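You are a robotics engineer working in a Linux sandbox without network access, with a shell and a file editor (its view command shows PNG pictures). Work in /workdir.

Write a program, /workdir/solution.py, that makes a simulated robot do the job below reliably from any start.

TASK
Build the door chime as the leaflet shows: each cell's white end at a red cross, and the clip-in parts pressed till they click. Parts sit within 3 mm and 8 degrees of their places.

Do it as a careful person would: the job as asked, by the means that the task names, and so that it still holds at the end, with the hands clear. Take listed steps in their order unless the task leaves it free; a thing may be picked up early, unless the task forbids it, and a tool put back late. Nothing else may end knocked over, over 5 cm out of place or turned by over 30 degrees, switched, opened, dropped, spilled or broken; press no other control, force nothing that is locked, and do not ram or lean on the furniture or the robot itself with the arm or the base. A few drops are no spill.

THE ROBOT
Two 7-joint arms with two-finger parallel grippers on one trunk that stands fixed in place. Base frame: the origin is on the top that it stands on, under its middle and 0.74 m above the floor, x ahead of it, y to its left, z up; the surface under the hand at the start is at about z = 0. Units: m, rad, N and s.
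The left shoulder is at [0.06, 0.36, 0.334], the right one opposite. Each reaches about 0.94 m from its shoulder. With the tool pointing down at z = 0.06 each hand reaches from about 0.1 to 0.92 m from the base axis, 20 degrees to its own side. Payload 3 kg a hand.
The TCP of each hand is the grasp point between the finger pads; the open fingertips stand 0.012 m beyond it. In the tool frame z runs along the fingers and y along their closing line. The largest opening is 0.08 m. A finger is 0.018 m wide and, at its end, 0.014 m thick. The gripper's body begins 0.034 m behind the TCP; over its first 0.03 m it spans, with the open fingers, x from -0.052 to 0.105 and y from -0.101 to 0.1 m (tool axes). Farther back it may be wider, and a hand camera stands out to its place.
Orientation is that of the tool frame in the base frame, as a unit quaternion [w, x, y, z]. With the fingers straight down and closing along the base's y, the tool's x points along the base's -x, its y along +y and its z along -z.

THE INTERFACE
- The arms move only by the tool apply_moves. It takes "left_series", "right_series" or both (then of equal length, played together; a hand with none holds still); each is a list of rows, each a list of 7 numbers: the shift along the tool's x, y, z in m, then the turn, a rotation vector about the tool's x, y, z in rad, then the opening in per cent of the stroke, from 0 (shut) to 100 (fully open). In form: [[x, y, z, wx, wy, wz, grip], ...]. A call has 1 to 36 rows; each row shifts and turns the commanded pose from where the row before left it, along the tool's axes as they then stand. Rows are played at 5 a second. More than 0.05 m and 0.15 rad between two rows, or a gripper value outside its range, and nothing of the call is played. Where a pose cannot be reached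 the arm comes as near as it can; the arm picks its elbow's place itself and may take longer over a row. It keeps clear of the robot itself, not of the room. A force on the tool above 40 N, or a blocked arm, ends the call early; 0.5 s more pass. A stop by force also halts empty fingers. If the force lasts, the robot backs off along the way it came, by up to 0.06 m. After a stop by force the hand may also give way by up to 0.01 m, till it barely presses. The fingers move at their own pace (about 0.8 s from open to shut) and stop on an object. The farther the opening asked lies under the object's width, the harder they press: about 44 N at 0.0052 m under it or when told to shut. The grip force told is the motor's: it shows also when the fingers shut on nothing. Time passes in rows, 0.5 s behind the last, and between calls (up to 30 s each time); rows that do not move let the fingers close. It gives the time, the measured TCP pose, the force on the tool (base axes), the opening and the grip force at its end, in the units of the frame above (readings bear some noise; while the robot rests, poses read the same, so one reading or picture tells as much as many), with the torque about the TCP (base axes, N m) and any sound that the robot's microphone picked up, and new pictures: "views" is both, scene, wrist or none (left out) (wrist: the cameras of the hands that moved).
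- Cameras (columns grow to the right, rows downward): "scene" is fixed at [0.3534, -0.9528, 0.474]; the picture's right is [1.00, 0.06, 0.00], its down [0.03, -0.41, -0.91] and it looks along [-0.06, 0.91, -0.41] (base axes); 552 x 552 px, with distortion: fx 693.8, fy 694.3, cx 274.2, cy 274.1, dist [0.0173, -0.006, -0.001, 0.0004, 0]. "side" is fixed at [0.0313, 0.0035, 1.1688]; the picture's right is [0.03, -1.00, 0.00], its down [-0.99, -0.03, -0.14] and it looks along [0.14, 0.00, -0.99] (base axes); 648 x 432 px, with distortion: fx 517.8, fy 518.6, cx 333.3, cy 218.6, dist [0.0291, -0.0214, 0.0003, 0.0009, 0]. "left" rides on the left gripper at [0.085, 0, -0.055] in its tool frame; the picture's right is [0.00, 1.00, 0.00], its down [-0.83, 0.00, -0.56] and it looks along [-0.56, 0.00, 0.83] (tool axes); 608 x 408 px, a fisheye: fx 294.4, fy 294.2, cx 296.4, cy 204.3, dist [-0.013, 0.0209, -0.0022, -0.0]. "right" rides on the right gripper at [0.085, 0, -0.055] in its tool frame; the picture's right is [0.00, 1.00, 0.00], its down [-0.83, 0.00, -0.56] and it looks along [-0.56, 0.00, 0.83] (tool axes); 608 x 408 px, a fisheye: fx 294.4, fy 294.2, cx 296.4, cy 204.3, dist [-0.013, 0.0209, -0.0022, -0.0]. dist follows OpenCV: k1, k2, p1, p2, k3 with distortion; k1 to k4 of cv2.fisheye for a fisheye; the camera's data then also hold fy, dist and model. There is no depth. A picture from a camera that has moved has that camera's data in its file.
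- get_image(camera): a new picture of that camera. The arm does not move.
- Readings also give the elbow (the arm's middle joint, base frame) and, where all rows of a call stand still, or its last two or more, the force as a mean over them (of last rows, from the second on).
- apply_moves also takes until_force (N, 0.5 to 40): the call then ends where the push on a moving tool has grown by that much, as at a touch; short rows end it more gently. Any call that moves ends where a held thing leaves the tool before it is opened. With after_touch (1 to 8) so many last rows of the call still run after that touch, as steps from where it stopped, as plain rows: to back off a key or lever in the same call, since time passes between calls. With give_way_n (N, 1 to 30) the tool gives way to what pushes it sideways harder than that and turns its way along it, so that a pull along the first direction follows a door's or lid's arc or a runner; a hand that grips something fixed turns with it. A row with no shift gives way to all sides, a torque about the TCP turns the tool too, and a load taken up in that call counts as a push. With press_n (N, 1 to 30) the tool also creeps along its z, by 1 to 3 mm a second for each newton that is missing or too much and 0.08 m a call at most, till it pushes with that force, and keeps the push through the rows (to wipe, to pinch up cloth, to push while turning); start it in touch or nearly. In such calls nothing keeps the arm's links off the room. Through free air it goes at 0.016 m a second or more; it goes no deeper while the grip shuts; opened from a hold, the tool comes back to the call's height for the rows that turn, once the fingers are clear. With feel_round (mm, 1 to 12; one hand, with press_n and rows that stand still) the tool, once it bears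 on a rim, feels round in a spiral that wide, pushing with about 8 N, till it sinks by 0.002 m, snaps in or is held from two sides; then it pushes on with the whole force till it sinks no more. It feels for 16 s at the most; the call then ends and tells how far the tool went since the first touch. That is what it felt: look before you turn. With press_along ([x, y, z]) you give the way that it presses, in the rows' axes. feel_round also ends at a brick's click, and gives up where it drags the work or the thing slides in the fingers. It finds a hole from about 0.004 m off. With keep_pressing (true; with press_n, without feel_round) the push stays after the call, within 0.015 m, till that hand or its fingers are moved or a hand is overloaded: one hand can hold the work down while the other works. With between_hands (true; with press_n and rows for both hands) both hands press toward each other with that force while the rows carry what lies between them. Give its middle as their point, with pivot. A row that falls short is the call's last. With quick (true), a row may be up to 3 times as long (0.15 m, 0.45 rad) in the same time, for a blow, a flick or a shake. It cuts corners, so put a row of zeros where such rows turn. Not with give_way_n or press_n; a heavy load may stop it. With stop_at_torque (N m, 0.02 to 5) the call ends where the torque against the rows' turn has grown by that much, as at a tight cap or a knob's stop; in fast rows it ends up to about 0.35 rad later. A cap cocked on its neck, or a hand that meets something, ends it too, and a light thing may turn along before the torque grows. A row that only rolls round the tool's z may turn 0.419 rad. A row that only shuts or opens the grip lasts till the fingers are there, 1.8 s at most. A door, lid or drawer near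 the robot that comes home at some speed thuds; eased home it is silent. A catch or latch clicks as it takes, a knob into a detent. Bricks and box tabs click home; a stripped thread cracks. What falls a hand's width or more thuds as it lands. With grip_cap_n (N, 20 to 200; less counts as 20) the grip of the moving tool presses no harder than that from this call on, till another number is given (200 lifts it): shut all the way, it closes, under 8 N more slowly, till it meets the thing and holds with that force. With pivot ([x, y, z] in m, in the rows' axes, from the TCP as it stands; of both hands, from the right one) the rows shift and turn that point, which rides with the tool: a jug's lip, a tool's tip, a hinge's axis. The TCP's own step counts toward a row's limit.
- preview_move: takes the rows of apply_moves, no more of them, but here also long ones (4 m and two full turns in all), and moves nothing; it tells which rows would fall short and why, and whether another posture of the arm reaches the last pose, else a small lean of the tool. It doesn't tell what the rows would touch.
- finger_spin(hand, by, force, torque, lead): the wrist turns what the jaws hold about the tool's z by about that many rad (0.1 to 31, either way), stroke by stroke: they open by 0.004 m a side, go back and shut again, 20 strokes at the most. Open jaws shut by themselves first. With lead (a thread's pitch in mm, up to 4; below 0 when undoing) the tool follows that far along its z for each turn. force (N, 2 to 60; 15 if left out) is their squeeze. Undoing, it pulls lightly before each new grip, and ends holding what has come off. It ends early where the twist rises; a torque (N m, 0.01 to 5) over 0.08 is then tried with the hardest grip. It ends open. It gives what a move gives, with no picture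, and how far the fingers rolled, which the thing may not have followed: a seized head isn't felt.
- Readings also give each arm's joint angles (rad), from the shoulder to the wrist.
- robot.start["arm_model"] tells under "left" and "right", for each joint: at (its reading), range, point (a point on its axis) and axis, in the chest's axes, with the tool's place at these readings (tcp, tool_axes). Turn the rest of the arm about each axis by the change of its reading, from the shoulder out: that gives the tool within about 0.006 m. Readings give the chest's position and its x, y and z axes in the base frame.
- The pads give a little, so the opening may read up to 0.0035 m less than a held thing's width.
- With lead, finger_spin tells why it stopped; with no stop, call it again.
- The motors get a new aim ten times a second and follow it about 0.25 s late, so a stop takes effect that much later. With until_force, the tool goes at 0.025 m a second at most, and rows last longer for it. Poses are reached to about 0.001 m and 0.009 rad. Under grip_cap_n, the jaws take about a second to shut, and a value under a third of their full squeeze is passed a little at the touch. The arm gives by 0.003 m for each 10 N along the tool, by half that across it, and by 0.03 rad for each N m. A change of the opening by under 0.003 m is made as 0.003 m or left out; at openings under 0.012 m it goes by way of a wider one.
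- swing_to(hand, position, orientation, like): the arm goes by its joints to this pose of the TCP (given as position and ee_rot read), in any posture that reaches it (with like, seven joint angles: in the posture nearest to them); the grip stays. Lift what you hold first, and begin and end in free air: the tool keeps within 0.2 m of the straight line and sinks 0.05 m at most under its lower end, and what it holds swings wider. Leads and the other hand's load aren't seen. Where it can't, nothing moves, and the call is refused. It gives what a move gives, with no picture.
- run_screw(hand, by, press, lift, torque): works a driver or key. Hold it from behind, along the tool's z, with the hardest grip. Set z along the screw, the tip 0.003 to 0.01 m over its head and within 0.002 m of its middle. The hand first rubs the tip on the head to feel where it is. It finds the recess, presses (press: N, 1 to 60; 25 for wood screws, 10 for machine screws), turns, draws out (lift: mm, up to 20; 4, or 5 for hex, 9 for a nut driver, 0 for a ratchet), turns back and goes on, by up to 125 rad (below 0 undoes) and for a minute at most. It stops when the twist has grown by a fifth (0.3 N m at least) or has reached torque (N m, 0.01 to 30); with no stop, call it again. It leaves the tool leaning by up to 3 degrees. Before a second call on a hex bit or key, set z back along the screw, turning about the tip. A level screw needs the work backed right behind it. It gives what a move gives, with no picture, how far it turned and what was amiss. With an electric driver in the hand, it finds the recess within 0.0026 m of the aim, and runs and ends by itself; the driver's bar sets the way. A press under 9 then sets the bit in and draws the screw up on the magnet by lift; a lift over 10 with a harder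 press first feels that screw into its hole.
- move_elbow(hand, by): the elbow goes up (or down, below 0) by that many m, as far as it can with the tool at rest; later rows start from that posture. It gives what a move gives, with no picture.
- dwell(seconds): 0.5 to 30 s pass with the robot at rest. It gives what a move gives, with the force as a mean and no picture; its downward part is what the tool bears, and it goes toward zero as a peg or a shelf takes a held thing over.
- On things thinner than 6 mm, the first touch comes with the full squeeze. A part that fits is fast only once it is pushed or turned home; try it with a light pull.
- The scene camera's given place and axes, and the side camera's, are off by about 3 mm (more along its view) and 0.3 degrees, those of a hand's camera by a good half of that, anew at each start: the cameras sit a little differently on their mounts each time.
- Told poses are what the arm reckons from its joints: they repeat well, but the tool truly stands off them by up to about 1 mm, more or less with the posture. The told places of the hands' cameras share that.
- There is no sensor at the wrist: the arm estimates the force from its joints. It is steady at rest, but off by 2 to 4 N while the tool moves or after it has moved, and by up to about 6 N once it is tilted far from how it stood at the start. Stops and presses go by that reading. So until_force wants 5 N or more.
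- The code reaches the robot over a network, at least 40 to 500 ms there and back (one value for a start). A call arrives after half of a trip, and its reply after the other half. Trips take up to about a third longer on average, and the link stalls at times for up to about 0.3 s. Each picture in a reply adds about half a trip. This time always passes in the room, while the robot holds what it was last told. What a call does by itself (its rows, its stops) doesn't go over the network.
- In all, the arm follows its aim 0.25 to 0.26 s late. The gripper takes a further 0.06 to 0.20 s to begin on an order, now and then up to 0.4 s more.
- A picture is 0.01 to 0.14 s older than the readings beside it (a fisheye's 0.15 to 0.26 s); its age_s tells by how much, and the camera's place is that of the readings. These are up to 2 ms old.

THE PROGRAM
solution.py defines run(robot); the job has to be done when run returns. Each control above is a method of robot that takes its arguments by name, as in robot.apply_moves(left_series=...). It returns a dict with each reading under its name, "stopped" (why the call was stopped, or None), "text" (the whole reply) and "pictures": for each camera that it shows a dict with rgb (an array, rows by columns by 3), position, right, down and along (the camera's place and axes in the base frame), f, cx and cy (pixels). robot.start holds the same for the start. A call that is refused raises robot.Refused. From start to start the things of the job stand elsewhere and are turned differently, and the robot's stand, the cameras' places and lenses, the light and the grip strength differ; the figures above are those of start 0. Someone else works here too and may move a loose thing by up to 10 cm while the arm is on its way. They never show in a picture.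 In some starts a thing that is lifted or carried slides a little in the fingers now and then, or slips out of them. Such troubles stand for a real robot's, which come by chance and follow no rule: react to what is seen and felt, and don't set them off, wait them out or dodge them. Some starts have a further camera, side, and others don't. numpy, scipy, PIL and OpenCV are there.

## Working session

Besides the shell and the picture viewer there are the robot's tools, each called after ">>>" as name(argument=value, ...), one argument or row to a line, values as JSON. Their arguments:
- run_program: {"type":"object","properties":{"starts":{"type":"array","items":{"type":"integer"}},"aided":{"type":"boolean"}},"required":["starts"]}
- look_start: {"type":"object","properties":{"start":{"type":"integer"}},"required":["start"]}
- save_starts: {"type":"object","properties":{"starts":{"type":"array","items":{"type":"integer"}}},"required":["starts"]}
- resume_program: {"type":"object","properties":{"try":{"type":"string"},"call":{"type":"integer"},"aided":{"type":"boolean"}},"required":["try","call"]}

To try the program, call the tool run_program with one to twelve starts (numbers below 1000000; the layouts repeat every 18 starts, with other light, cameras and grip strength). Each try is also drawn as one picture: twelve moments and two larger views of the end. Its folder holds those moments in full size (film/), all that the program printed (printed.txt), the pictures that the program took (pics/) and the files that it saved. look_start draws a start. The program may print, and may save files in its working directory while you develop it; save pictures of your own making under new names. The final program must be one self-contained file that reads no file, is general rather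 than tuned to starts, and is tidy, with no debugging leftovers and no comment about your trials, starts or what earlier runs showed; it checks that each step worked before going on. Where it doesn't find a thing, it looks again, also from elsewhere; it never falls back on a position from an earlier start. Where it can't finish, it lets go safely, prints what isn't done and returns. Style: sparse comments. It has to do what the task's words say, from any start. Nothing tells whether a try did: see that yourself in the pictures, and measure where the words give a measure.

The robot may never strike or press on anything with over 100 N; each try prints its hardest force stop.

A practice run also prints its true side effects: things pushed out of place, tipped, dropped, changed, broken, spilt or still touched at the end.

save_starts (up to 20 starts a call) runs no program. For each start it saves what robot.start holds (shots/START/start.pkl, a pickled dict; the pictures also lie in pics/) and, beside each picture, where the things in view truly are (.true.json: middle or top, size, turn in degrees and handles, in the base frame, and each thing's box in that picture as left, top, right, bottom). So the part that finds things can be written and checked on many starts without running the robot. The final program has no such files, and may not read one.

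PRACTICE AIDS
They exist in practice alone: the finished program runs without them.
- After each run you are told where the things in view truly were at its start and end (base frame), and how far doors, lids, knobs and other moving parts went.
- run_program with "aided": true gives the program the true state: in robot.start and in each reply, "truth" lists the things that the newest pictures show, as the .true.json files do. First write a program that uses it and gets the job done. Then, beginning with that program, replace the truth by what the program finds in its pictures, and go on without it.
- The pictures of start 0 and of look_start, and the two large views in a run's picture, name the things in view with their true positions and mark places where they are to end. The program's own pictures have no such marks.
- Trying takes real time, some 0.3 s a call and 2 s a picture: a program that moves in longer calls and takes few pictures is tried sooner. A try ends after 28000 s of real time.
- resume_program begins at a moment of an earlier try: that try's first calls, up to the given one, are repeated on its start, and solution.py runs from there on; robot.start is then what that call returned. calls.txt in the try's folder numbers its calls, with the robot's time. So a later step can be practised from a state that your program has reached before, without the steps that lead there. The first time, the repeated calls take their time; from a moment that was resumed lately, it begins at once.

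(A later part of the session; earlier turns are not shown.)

```bash
cd /workdir; ls; wc -l src/*.py; cat build.sh; cat exp/log.py; cat src/a_geom.py src/b_models.py
```

```text
__pycache__
ba.py
build.sh
dev.py
exp
fake.py
fake0.py
fk.sh
kin0.py
lg.sh
lib0.py
m_parts.py
m_plate.py
m_plate2.py
m_plate3.py
mksub.py
mktruth.py
pics
plan_test.py
plate_fit.pkl
plate_fit3.pkl
runs
shots
solution.py
src
start0
t1.py
t2.py
t3.py
t4.py
t5.py
t6.py
truth.py
v
vis.py
x.py
  133 src/a_geom.py
  124 src/b_models.py
  228 src/c_view.py
  111 src/c_wfind.py
  115 src/c_xchart.py
   76 src/d_arm.py
  109 src/e_room.py
  231 src/f_move.py
   93 src/g_grips.py
  170 src/h_bench.py
   87 src/i_plan.py
  429 src/j_work.py
 1906 total
#!/bin/bash
# build.sh [extra files]: joins the sources (and an experiment) into solution.py
cat src/*.py "$@" > solution.py; python -m py_compile solution.py && wc -l solution.py


import pickle, time, os
np.set_printoptions(precision=2, suppress=True, linewidth=200)
_log = open('log.txt', 'w', buffering=1); _clock = [0.0]; _count = [0]; _t0 = time.time(); B = [None]
def _show(a):
    if isinstance(a, np.ndarray) and a.shape == (6,): return '[%s mm | %s deg]' % (' '.join('%.1f' % v for v in a[:3] * 1e3), ' '.join('%.1f' % v for v in a[3:] / DEG))
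    if isinstance(a, np.ndarray) and a.shape == (3,): return '(%s)' % ' '.join('%.0f' % v for v in a) if np.abs(a).sum() == 1 else '(%s mm)' % ' '.join('%.1f' % v for v in a * 1e3)
    if isinstance(a, (float, np.floating)): return '%.3g' % a
    if isinstance(a, tuple): return '<' + ' '.join(map(_show, a)) + '>'
    return str(a)
def note(*a):
    print('%6.1f' % _clock[0], *map(_show, a), file=_log)
_print = print
def print(*a, **k):
    _print(*a, **k)
    if 'file' not in k: note('PRINT', *a)
_snap = Arm.view
def _view(self, reply):
    view = _snap(self, reply); b = B[0]
    if not os.environ.get('NOSAVE'):
      with open('v%03d.pkl' % _count[0], 'wb') as f:
        pickle.dump(dict(image=view.image.clip(0, 255).astype(np.uint8), focal=view.focal, centre=view.centre, dist=view.dist, tool=view.tool, tcp=self.pose, angles=self.angles, mount=view.mount, width=self.width, side=self.side,
                         held=self.held and (self.held.kind.name, self.held.in_hand), plate=b.plate, loose=[(p.kind.name, p.pose) for p in b.loose], seated=[(k.name, s) for k, s in b.seated], leaflet=b.leaflet), f)
    note('  [v%03d] %s real %.0f cpu %.0f' % (_count[0], self.side, time.time() - _t0, time.process_time())); _count[0] += 1
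    return view
Arm.view = _view
_take = Arm.take
def _taken(self, reply):
    _clock[0] = reply['clock']
    if reply.get('stopped') or reply.get('heard'):
        note('   stop:', reply.get('stopped'), '| heard:', reply.get('heard'), '| F', np.array(reply[self.side + '_ft_force']).round(1).tolist(), 'z %.1f w %.1f' % (reply[self.side + '_position'][2] * 1e3, reply[self.side + '_width'] * 1e3))
    return _take(self, reply)
Arm.take = _taken
_init = Bench.__init__
def _made(self, robot):
    B[0] = self; _init(self, robot)
Bench.__init__ = _made
def _logged(cls, name):
    inner = getattr(cls, name)
    def outer(self, *a, **k):
        t = time.process_time()
        try:
            result = inner(self, *a, **k)
        except Trouble as trouble:
            note('    !', name, 'raised', trouble); raise
        if time.process_time() - t > 3 and cls is Planner or name in ('swing',): note('    .', name, getattr(self, 'side', ''), 'cpu', time.process_time() - t, result is not False)
        return result
    setattr(cls, name, outer)
for _c, _n in ((Arm, 'swing_clear'), (Arm, 'travel'), (Planner, 'toward'), (Scout, 'look'), (Scout, 'search'), (Builder, 'set_down')): _logged(_c, _n)
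"""Builds the door chime: finds each part with the hand cameras, stands it up and presses it into its place."""
import collections
import contextlib
import functools
import itertools

import cv2
import numpy as np
from scipy.spatial.transform import Rotation

MM = 0.001
DEG = np.pi / 180
EX, EY, EZ = np.eye(3)


# ---------------------------------------------------------------- geometry

def rot(vector):
    return Rotation.from_rotvec(vector).as_matrix()


def frame(place=(0, 0, 0), axes=None):
    pose = np.eye(4)
    pose[:3, 3] = place
    if axes is not None:
        pose[:3, :3] = axes
    return pose


def inverse(pose):
    return frame(-pose[:3, :3].T @ pose[:3, 3], pose[:3, :3].T)


def apply(pose, points):
    return np.asarray(points) @ pose[:3, :3].T + pose[:3, 3]


def shifted(pose, by):
    return frame(by) @ pose


def nudged(pose, step):
    """The pose after a shift (step[:3]) and a turn about its own origin (step[3:]), both in outer axes."""
    return frame(pose[:3, 3] + step[:3], rot(step[3:]) @ pose[:3, :3])


def step_between(start, end):
    turn = Rotation.from_matrix(end[:3, :3] @ start[:3, :3].T).as_rotvec()
    return np.r_[end[:3, 3] - start[:3, 3], turn]


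def gap(start, end):
    step = step_between(start, end)
    return np.linalg.norm(step[:3]), np.linalg.norm(step[3:])


def yawed(yaw, axes=np.eye(3)):
    return rot(yaw * EZ) @ axes


def unit(vectors):
    return vectors / (np.linalg.norm(vectors, axis=-1, keepdims=True) + 1e-12)


class Prism:
    """A convex outline drawn out along one axis; sizes in mm. The outline's axes follow that axis cyclically."""

    def __init__(self, outline, axis, span, paint, traced=True, solid=True):
        outline = np.array(outline, float)
        count = len(outline)
        ends = [np.roll(np.c_[np.full(count, end), outline], axis, 1) for end in span]
        self.corners = np.vstack(ends) * MM
        this, after = np.arange(count), (np.arange(count) + 1) % count
        self.edges = self.corners[np.r_[np.c_[this, after], np.c_[this, after] + count, np.c_[this, this + count]]]
        along = np.eye(3)[axis]
        normals = np.vstack([unit(np.cross(self.corners[after] - self.corners[this], along)), along, along])
        on_plane = self.corners[np.r_[this, 0, count]]
        normals *= np.sign(np.sum(normals * (on_plane - self.corners.mean(0)), 1))[:, None]
        self.planes = np.c_[normals, np.sum(normals * on_plane, 1)]
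        self.paint, self.traced, self.solid = paint, traced, solid


def block(x, y, z, paint, **options):
    return Prism([(x[0], y[0]), (x[1], y[0]), (x[1], y[1]), (x[0], y[1])], 2, z, paint, **options)


def rod(axis, middle, radius, span, paint, sides=20, **options):
    angles = (np.arange(sides) + 0.5) * 2 * np.pi / sides
    outline = np.c_[np.cos(angles), np.sin(angles)] * radius * 2 / (1 + np.cos(np.pi / sides)) + middle
    return Prism(outline, axis, span, paint, **options)


def about(half, middle=0.0):
    return middle - half, middle + half


class Shape:
    """A rigid thing made of prisms."""

    def __init__(self, prisms):
        self.prisms = prisms
        sizes = [len(prism.planes) for prism in prisms]
        self.first, self.owner = np.cumsum([0] + sizes[:-1]), np.repeat(np.arange(len(prisms)), sizes)
        self.planes = np.vstack([prism.planes for prism in prisms])
        self.paint = np.repeat([PAINTS.index(prism.paint) for prism in prisms], sizes)
        self.corners = np.vstack([prism.corners for prism in prisms])
        self.bounds = np.array([(prism.corners.min(0), prism.corners.max(0)) for prism in prisms if prism.solid])
        self.middle = (self.corners.min(0) + self.corners.max(0)) / 2
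        self.radius = np.linalg.norm(self.corners - self.middle, axis=1).max()

    def edge_points(self, spacing):
        """Points on the traced edges, and the edges' directions there."""
        edges = np.vstack([prism.edges for prism in self.prisms if prism.traced])
        runs = edges[:, 1] - edges[:, 0]
        counts = np.round(np.linalg.norm(runs, axis=1) / spacing + 0.2).astype(int)
        which = np.repeat(np.arange(len(edges)), counts)
        share = (np.arange(len(which)) - np.repeat(np.cumsum(counts) - counts, counts) + 0.5) / counts[which]
        return edges[which, 0] + runs[which] * share[:, None], unit(runs[which])

    def cast(self, origin, rays):
        """How far each ray goes till it meets the shape, and the face that it meets."""
        depth, face = np.full(len(rays), np.inf), np.zeros(len(rays), int)
        near = np.flatnonzero(np.linalg.norm(np.cross(rays, self.middle - origin), axis=1) < self.radius)
        for chunk in np.array_split(near, len(near) // 2000 + 1):
            slope = rays[chunk] @ self.planes[:, :3].T + 1e-12
            reach = (self.planes[:, 3] - self.planes[:, :3] @ origin) / slope
            entering = np.where(slope < 0, reach, -np.inf)
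            enter = np.maximum.reduceat(entering, self.first, axis=1)
            leave = np.minimum.reduceat(np.where(slope > 0, reach, np.inf), self.first, axis=1)
            enter = np.where((enter < leave) & (enter > 0), enter, np.inf)
            depth[chunk] = enter.min(1)
            face[chunk] = np.where(self.owner == enter.argmin(1)[:, None], entering, -np.inf).argmax(1)
        return depth, face


# ---------------------------------------------------------------- the kit and the hand (sizes in mm)

# Each paint as seen on a top face and on a side face, with the picture balanced on the table's wood.
COLOURS = {
    "unknown": ((128, 128, 128), (128, 128, 128)), "wood": ((170, 130, 80), (95, 68, 34)),
    "mat": ((45, 85, 65), (28, 50, 35)), "white": ((225, 215, 192), (135, 116, 90)),
    "grey": ((86, 88, 90), (42, 32, 25)), "black": ((34, 31, 32), (27, 18, 7)),
    "red": ((188, 58, 24), (102, 26, 3)), "green": ((37, 123, 54), (21, 62, 11)),
    "yellow": ((222, 172, 26), (146, 102, 3)), "blue": ((27, 83, 163), (24, 45, 82)),
    "copper": ((185, 84, 17), (118, 48, 3)), "brass": ((200, 150, 25), (120, 75, 12)),
    "steel": ((175, 165, 160), (108, 78, 34)),
}
PAINTS = list(COLOURS)
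UNKNOWN, WOOD, MAT, WHITE, GREY = range(5)
SHADES = np.array(list(COLOURS.values()), float)
CAMERA = frame((0.085, 0, -0.055), rot(-34.3 * DEG * EY) @ rot(90 * DEG * EZ))
FINGERTIP = 12.3 * MM
BEVEL = 0.2 * MM
PLATE_TOP = 6.8 * MM
RACK_FLOOR, TRAY_FLOOR = 6 * MM, 4 * MM


def pocket(u, v, half_u, half_v, rim=6.0, lined=True):
    prisms = []
    for side in (1, -1):
        profile = [(0, 0), (2.8, 0), (2.8, rim), (1.5, rim), (0, rim - 1.5)]
        prisms.append(Prism([(v + side * (half_v + out), z) for out, z in profile], 0, about(half_u + 2.8, u), "white"))
        prisms.append(Prism([(z, u + side * (half_u + out)) for out, z in profile], 1, about(half_v + 2.8, v), "white"))
    return prisms + lined * [block(about(half_u, u), about(half_v, v), (0, rim - 1.5), "grey", solid=False)]


def plate_shape():
    arc = [(112 + 8 * np.cos(angle), 84 + 8 * np.sin(angle)) for angle in np.radians([0, 30, 60, 90])]
    half = arc + [(-x, y) for x, y in arc[::-1]]
    prisms = [Prism(half + [(-x, -y) for x, y in half], 2, (-5, 0), "white"),
              block(about(142), about(107), (-6.8, -5), "mat", traced=False, solid=False),
              block(about(7, 83), about(4.6), (0, 27), "white"), block(about(4, 83), about(2.5), (27, 36), "white")]
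    for u, v, half_u, half_v in [(-79, 0, 12, 30), (-27, 0, 12, 30), (19, 0, 7, 24), (0, 77, 31, 10), (0, -77, 42, 10)]:
        prisms += pocket(u, v, half_u + 0.3, half_v + 0.3)
    for side in (1, -1):
        prisms += pocket(side * 46.9, 50, 8.3, 9.3) + pocket(side * 55.2, -50, 8.3, 9.3) + pocket(83, side * 21, 25.5, 13.3, 9.0, False)
        prisms += [block(about(3, side * u), about(5, v), (0, 18), "white") for u, v in ((89, 50), (104, -50))]
        prisms += [block(about(0.5, 83 + end), about(5, side * 21), (8, 18), "steel", traced=False) for end in (26.4, -26.4)]
        for u, half_u, half_v, paint in ((15, 6.9, 1.8, "red"), (15, 1.8, 6.9, "red"), (-15, 6, 1.8, "black")):
            prisms.append(block(about(half_u, 83 + side * u), about(half_v, side * 21), (0, 0.05), paint, solid=False))
    return Shape(prisms)


def hand_shape(opening):
    """The hand with some margin, as it hides things from its own camera."""
    half = opening / 2 / MM
    prisms = [block(about(27), about(104), (-110, -32), "unknown")]
    for side in (1, -1):
        prisms.append(block(about(10.5), (side * (half - 1), side * (half + 15)), (-6.5, 14), "unknown"))
        shank = [(side * (half + y), z) for y, z in ((2, -5), (16, 2), (29, -24), (29, -34), (8, -34))]
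        prisms.append(Prism(shank, 0, about(12), "unknown"))
    return Shape(prisms)


class Kind:
    """A sort of part. Its origin is the middle of its underside as it sits in the chime.

    body: the half sizes of the box in which the fingers take it; rests: the axes that may point up, the likeliest
    first; seat_grip: the closing axis and the height of the grasp point for putting it in."""

    def __init__(self, name, prisms, paint, body, rests, seat_grip, reversible=True, let_go=0.0):
        self.name, self.shape, self.paint = name, Shape(prisms), PAINTS.index(paint)
        self.body = np.array(body) * MM
        self.centre = self.body[2] * EZ
        self.rests, self.seat_axis, self.seat_height = rests, seat_grip[0], seat_grip[1] * MM
        self.let_go = let_go * MM
        self.top = max(high[2] for low, high in self.shape.bounds if low[1] < 14 * MM and high[1] > -14 * MM)
        self.twins = [np.eye(4)] + reversible * [frame(axes=yawed(np.pi))]

    def resting(self, up, yaw, place, floor=0.0):
        """Its pose with that axis up and its centre over the place."""
        along = EX if abs(up[0]) < 0.5 else EY
        axes = yawed(yaw, np.array([along, np.cross(up, along), up]))
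        height = floor + self.centre @ up - (self.shape.corners @ up).min()
        return frame(np.r_[place[:2], height] - axes @ self.centre, axes)


def resonator(name, half):
    prisms = [block(about(half), about(10), (0, 34), "grey"), rod(1, (22, 0), 7.5, about(10.05), "black", solid=False)]
    return Kind(name, prisms, "grey", (half, 10, 17), (EY, EZ, EX, -EZ), (1, 26))


def tone_bar(name, half, paint):
    return Kind(name, [block(about(half), about(1.5), (0, 26), paint)], paint, (half, 1.5, 13), (EZ, EY), (1, 30), let_go=6)


COIL = Kind("coil", [block(about(12), about(30), (0, 6.6), "black"), rod(1, (20, 0), 11.4, about(22), "copper"),
                     block(about(11.8), (22, 26), (6.6, 32.5), "black"), block(about(11.8), (-26, -22), (6.6, 32.5), "black"),
                     rod(1, (20, 0), 2.3, about(42), "steel", 8, traced=False)],
            "copper", (12, 26, 16.25), (EX, EZ, -EZ), (0, 24))
TERMINAL = Kind("terminal block", [block(about(7), about(24), (0, 20), "green")]
                + [rod(2, (0, y), 3.7, (20, 22), "steel", 10, traced=False) for y in (-15, 0, 15)],
                "green", (7, 24, 11), (EX, EZ, -EZ, EY), (0, 20.5))
CELL = Kind("cell", [rod(0, (0, 13), 13, (-24.6, 11.5), "blue", 24), rod(0, (0, 13), 13, (11.5, 24.3), "white", 24)],
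            "blue", (25, 13, 13), (EZ, EX, -EX), (0, 32), reversible=False)
STRAP = Kind("strap", [block(about(9), (side * 2.8, side * 32), (0, 12), "yellow") for side in (1, -1)]
             + [block((side * 4.3, side * 9), about(2.8), (0, 12), "yellow") for side in (1, -1)]
             + [block(about(4.3), about(2.8), (0.1, 11.9), "black", solid=False)],
             "yellow", (9, 32, 6), (EZ, EX, EY), (0, 14.5))
MOUNT = Kind("bar mount", [block(about(8), about(9), (0, 11), "red")]
             + [Prism([(side * y, z) for y, z in ((1.75, 11), (9, 11), (9, 23), (3.75, 23), (1.75, 21))], 0, about(8), "red")
                for side in (1, -1)],
             "red", (8, 9, 11.5), (EX, EZ, EY, -EZ), (0, 21))
SHORT_RESONATOR, LONG_RESONATOR = resonator("short resonator", 31), resonator("long resonator", 42)
SHORT_BAR, LONG_BAR = tone_bar("short tone bar", 85, "steel"), tone_bar("long tone bar", 100, "brass")
BARS = (SHORT_BAR, LONG_BAR)
PLATE = plate_shape()
LEAFLET = Shape([Prism([(0, 0), (193, 0), (145, 265)], 0, about(210), "unknown")])

# The leaflet's steps in order: the part, its place on the plate and its turn there.
STEPS = [(kind, frame(np.array(place) * MM, yawed(turn))) for kind, place, turn in [
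    (COIL, (-79, 0, 0), 0), (COIL, (-27, 0, 0), 0), (TERMINAL, (19, 0, 0), 0),
    (CELL, (83, 21, 0), 0), (CELL, (83, -21, 0), np.pi), (STRAP, (83, 0, 27), 0),
    (LONG_RESONATOR, (0, -77, 0), 0), (SHORT_RESONATOR, (0, 77, 0), 0),
    (MOUNT, (55.2, -50, 0), 0), (MOUNT, (-55.2, -50, 0), 0), (MOUNT, (46.9, 50, 0), 0), (MOUNT, (-46.9, 50, 0), 0),
    (LONG_BAR, (0, -50, 11), 0), (SHORT_BAR, (0, 50, 11), 0)]]
KIT = collections.Counter(kind for kind, _ in STEPS)
```

```bash
cd /workdir; cat src/c_view.py
```

```text
# ---------------------------------------------------------------- pictures

def tone(colours):
    """Log colour with the brightness played down, so that shade counts less than paint."""
    logs = np.log(np.maximum(colours, 0) + 14)
    return logs - 0.55 * logs.mean(-1, keepdims=True)


def paint_cost(colours, paint):
    """How unlike the paint the colours are, allowing for any shade from a bright top to a dim side."""
    top, side = tone(SHADES[paint, 0]), tone(SHADES[paint, 1])
    away, run = tone(colours) - top, side - top
    share = np.clip(np.sum(away * run, -1) / (np.sum(run ** 2, -1) + 1e-9), -0.4, 1.4)
    return np.where(paint == UNKNOWN, 0.3, np.linalg.norm(away - share[..., None] * run, axis=-1))


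@functools.cache
def paint_table():
    """The likeliest paint for each colour, in steps of four."""
    colours = np.indices((64, 64, 64)).transpose(1, 2, 3, 0) * 4 + 1.5
    return np.argmin([paint_cost(colours, paint) for paint in range(len(PAINTS))], 0).astype(np.uint8)


def balanced(image):
    red, green, blue = np.log(image[::4, ::4].reshape(-1, 3) + 1).T
    wood = (green > 3.8) & (np.abs(red - green - 0.27) < 0.2) & (np.abs(green - blue - 0.5) < 0.25)
    if wood.sum() < 200:
        return image
    return image * (SHADES[WOOD, 0] / np.median(image[::4, ::4].reshape(-1, 3)[wood], 0)).astype(np.float32)


class View:
    """One picture from a hand's fisheye camera."""

    def __init__(self, picture, opening, mount):
        self.image = balanced(picture["rgb"].astype(np.float32))
        self.focal = np.array([picture["f"], picture["fy"]])
        self.centre = np.array([picture["cx"], picture["cy"]])
        self.dist = np.array(picture["dist"], float)
        axes = Rotation.from_matrix(np.c_[picture["right"], picture["down"], picture["along"]]).as_matrix()
        self.tool = frame(picture["position"], axes) @ inverse(CAMERA)
        self.hand, self.mount = hand_shape(opening), mount

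    @property
    def pose(self):
        return self.tool @ self.mount

    def paints(self):
        """The paint that each pixel seems to have."""
        colours = np.clip(cv2.GaussianBlur(self.image, (0, 0), 0.8), 0, 255).astype(int) // 4
        return paint_table()[colours[..., 0], colours[..., 1], colours[..., 2]]

    def wood(self):
        red, green, blue = np.log(cv2.GaussianBlur(self.image, (0, 0), 0.8) + 1).transpose(2, 0, 1)
        wood = (np.abs(red - green - 0.29) < 0.14) & (np.abs(green - blue + 0.4 * green - 2.5) < 0.21)
        return cv2.morphologyEx(wood.astype(np.float32), cv2.MORPH_OPEN, np.ones((5, 5), np.uint8))

    def expected(self, scene):
        """The paint that the scene would show at each pixel."""
        height, width = self.image.shape[:2]
        pixels = np.stack(np.meshgrid(np.arange(1, width, 4) + 0.5, np.arange(1, height, 4) + 0.5), -1)
        paints = self.render(self.rays(pixels.reshape(-1, 2)), scene)[1].reshape(pixels.shape[:2]) * self.covers(pixels)
        return cv2.resize(paints.astype(np.uint8), (width, height), interpolation=cv2.INTER_NEAREST)

    def bend(self, angle):
        return angle * np.polyval(np.r_[self.dist[::-1], 1], angle ** 2)

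    def project(self, points):
        local = apply(inverse(self.pose), points)
        radius = np.linalg.norm(local[..., :2], axis=-1) + 1e-12
        scale = self.bend(np.arctan2(radius, local[..., 2])) / radius
        return self.centre + self.focal * local[..., :2] * scale[..., None]

    def rays(self, pixels):
        flat = (pixels - self.centre) / self.focal
        radius = np.linalg.norm(flat, axis=-1) + 1e-12
        angle = radius.copy()
        for _ in range(4):
            angle -= self.bend(angle) - radius
        return np.concatenate([flat * (np.sin(angle) / radius)[..., None], np.cos(angle)[..., None]], -1) @ self.pose[:3, :3].T

    def covers(self, pixels, border=3):
        size = np.array(self.image.shape[1::-1])
        return (np.all((pixels > border) & (pixels < size - 1 - border), -1)
                & (np.linalg.norm((pixels - self.centre) / self.focal, axis=-1) < 1.0))

    def sample(self, pixels, image=None):
        grid = pixels.astype(np.float32).reshape(len(pixels), -1, 2)
        colours = cv2.remap(self.image if image is None else image, grid, None, cv2.INTER_CUBIC, borderMode=cv2.BORDER_REPLICATE)
        return colours.reshape(*pixels.shape[:-1], -1)

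    def render(self, rays, scene):
        """Depth, paint and colour of what each ray meets: the table, the hand, or one of the scene's (shape, pose)."""
        origin = self.pose[:3, 3]
        depth = origin[2] / np.maximum(-rays[:, 2], 1e-6)
        paint, rise = np.where(depth < 1.0, WOOD, UNKNOWN), np.ones(len(rays))
        for shape, pose in scene + [(self.hand, self.tool)]:
            reach, face = shape.cast(apply(inverse(pose), origin), rays @ pose[:3, :3])
            nearer = reach < depth + 8 * MM * (paint == WOOD)
            depth[nearer], paint[nearer], rise[nearer] = reach[nearer], shape.paint[face[nearer]], shape.planes[face[nearer], :3] @ pose[2, :3]
        return depth, paint, shaded(paint, rise)

    def render_over(self, rays, shape, pose, behind):
        """Draws one more shape into a rendering; also tells which rays meet it."""
        depth, paint, colour = behind
        reach, face = shape.cast(apply(inverse(pose), self.pose[:3, 3]), rays @ pose[:3, :3])
        met = reach < depth + np.where(paint == UNKNOWN, 0, 4 * MM)
        own = shaded(shape.paint[face], shape.planes[face, :3] @ pose[2, :3])
        return np.where(met, reach, np.inf), np.where(met, shape.paint[face], paint), np.where(met[:, None], own, colour), met


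def shaded(paint, rise):
    return SHADES[paint, 1] + (SHADES[paint, 0] - SHADES[paint, 1]) * np.clip(rise, 0, 1)[:, None]


class Outline:
    """The edges of a shape that a view should show, and where the picture has them."""

    def __init__(self, view, shape, pose, others, spacing=4.0):
        self.view = view
        origin = view.pose[:3, 3]
        pixel = np.linalg.norm(apply(pose, shape.middle) - origin) / view.focal[0]
        points, runs = shape.edge_points(spacing * pixel)
        keep = view.covers(view.project(apply(pose, points)), 6)
        points, runs = points[keep], runs[keep]
        rays = apply(pose, points) - origin
        across = unit(np.cross(runs @ pose[:3, :3].T, rays))
        behind = view.render(unit(rays), others)
        sides = [view.render_over(unit(rays + across * side * 2e-5), shape, pose, behind) for side in (1, -1)]
        (depth_a, paint_a, colour_a, met_a), (depth_b, paint_b, colour_b, met_b) = sides
        points = points + across @ pose[:3, :3] * BEVEL * (1.0 * met_a - met_b)[:, None]
        contrast = tone(colour_a) - tone(colour_b)
        keep = np.abs(np.minimum(depth_a, depth_b) - np.linalg.norm(rays, axis=1)) < 1.2 * MM
        keep &= (np.linalg.norm(contrast, axis=1) > 0.2) & (paint_a != UNKNOWN) & (paint_b != UNKNOWN)
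        self.points, self.fold, self.contrast = points[keep], (paint_a == paint_b)[keep], unit(contrast[keep])
        self.own_side, self.own_paint = met_a[keep], np.where(met_a, paint_a, paint_b)[keep]
        here = apply(pose, self.points)
        run = unit(view.project(here + runs[keep] @ pose[:3, :3].T * 1e-4) - view.project(here))
        self.normals = run[:, ::-1] * [1, -1]
        self.normals *= np.sign(np.sum(self.normals * (view.project(here + across[keep] * 1e-4) - view.project(here)), 1))[:, None]

    def search(self, pose, reach):
        """Looks along each normal, up to reach pixels, for the strongest step of the expected kind."""
        start = self.view.project(apply(pose, self.points))
        self.found, self.strength = start, np.zeros(len(start))
        if not len(start):
            return
        offsets = np.arange(-reach - 2.5, reach + 2.6, 0.5)
        line = start[:, None] + self.normals[:, None] * offsets[:, None]
        run = self.normals[:, None, ::-1] * [1, -1]
        colours = sum(self.view.sample(line + run * side) for side in (-1, 0, 1)) / 3
        inside = np.where(self.own_side[:, None, None], colours[:, 8:], colours[:, :-8])
        offsets, colours = offsets[4:-4], colours[:, 2:-2]
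        change = tone(colours[:, 4:]) - tone(colours[:, :-4])
        likeness = np.clip(np.einsum("nkc,nc->nk", unit(change), self.contrast) * 2, 0, 1)
        likeness *= np.clip(2 - paint_cost(inside, self.own_paint[:, None]) / 0.35, 0, 1)
        light = 130 * (np.maximum(colours, 0) / 130) ** 1.5
        slope = np.linalg.norm(light[:, 4:] - light[:, :-4], axis=2)
        middle = slope[:, 1:-1]
        peak = (middle >= slope[:, :-2]) & (middle > slope[:, 2:])
        worth = peak * np.sqrt(middle * np.linalg.norm(change, axis=2)[:, 1:-1]) * likeness[:, 1:-1]
        best = np.argmax(worth * np.exp(-0.5 * (offsets[1:-1] / reach) ** 2), 1)
        rows = np.arange(len(best))
        before, top, after = (slope[rows, best + k] for k in range(3))
        offset = offsets[best + 1] + 0.25 * (after - before) / np.maximum(2 * top - before - after, 1e-6) * (worth[rows, best] > 0)
        self.found = start + self.normals * offset[:, None]
        self.strength = np.clip((worth[rows, best] - 0.4) / 1.6, 0, 1) * np.where(self.fold, 0.5, 1)

    def misfit(self, pose):
        return np.sum((self.view.project(apply(pose, self.points)) - self.found) * self.normals, 1)


def robust_step(misfits, count, weights, scale, pull, sigma):
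    """One Gauss-Newton step for misfits(step) in pixels; pull +- sigma is what the step should be otherwise."""
    now = misfits(np.zeros(count))
    slopes = np.stack([(misfits(step) - now) / 1e-5 for step in np.eye(count) * 1e-5], 1)
    step = np.zeros(count)
    for _ in range(4):
        weight = weights / (1 + ((now + slopes @ step) / scale) ** 2) ** 2 / scale ** 2
        normal = slopes.T @ (slopes * weight[:, None]) + np.diag(sigma ** -2.0)
        step = np.linalg.solve(normal, pull / sigma ** 2 - slopes.T @ (weight * now))
    return step


def fit(views, shape, pose, others, sigma, reaches=(6, 3, 2), axes=np.eye(3)):
    """Refines a pose on the pictures' edges. sigma: how far it may shift along and turn about the given axes.

    Returns the pose, and the share of the expected edges that the pictures show."""
    start, basis, sigma = pose, np.kron(np.eye(2), axes), np.array(sigma, float)
    for reach in reaches:
        outlines = [Outline(view, shape, pose, others) for view in views]
        for _ in range(2):
            for outline in outlines:
                outline.search(pose, reach)
            weights = np.concatenate([outline.strength for outline in outlines])
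            if len(weights) < 8:
                return pose, 0.0

            def misfits(step):
                return np.concatenate([outline.misfit(nudged(pose, basis @ step)) for outline in outlines])
            pull = basis.T @ step_between(pose, start)
            pose = nudged(pose, basis @ robust_step(misfits, 6, weights, reach / 2, pull, sigma))
    plain = ~np.concatenate([outline.fold for outline in outlines])
    shown = (np.abs(misfits(np.zeros(6))) < 1) * np.minimum(2 * weights, 1)
    return pose, float(shown[plain].sum() / max(plain.sum(), 8))


def calibrate(views, plate, others):
    """Fits the camera's place on its hand, and the plate's pose, to views of the plate from several sides."""
    mount, moved = views[0].mount, np.zeros(12)
    sigma = np.array([5 * MM, 5 * MM, 0.1 * MM, 0.001, 0.001, 0.05] + 3 * [2 * MM] + 3 * [0.004])

    def misfits(step):
        for view in views:
            view.mount = nudged(mount, (moved + step)[6:])
        return np.concatenate([outline.misfit(nudged(plate, (moved + step)[:6])) for outline in outlines])

    for reach in (6, 4, 2, 2):
        outlines = [Outline(view, PLATE, nudged(plate, moved[:6]), others, 8.0) for view in views]
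        for outline in outlines:
            outline.search(nudged(plate, moved[:6]), reach)
        moved = moved + robust_step(misfits, 12, np.concatenate([outline.strength for outline in outlines]), reach / 2, -moved, sigma)
        misfits(np.zeros(12))
    return views[0].mount, nudged(plate, moved[:6])
```

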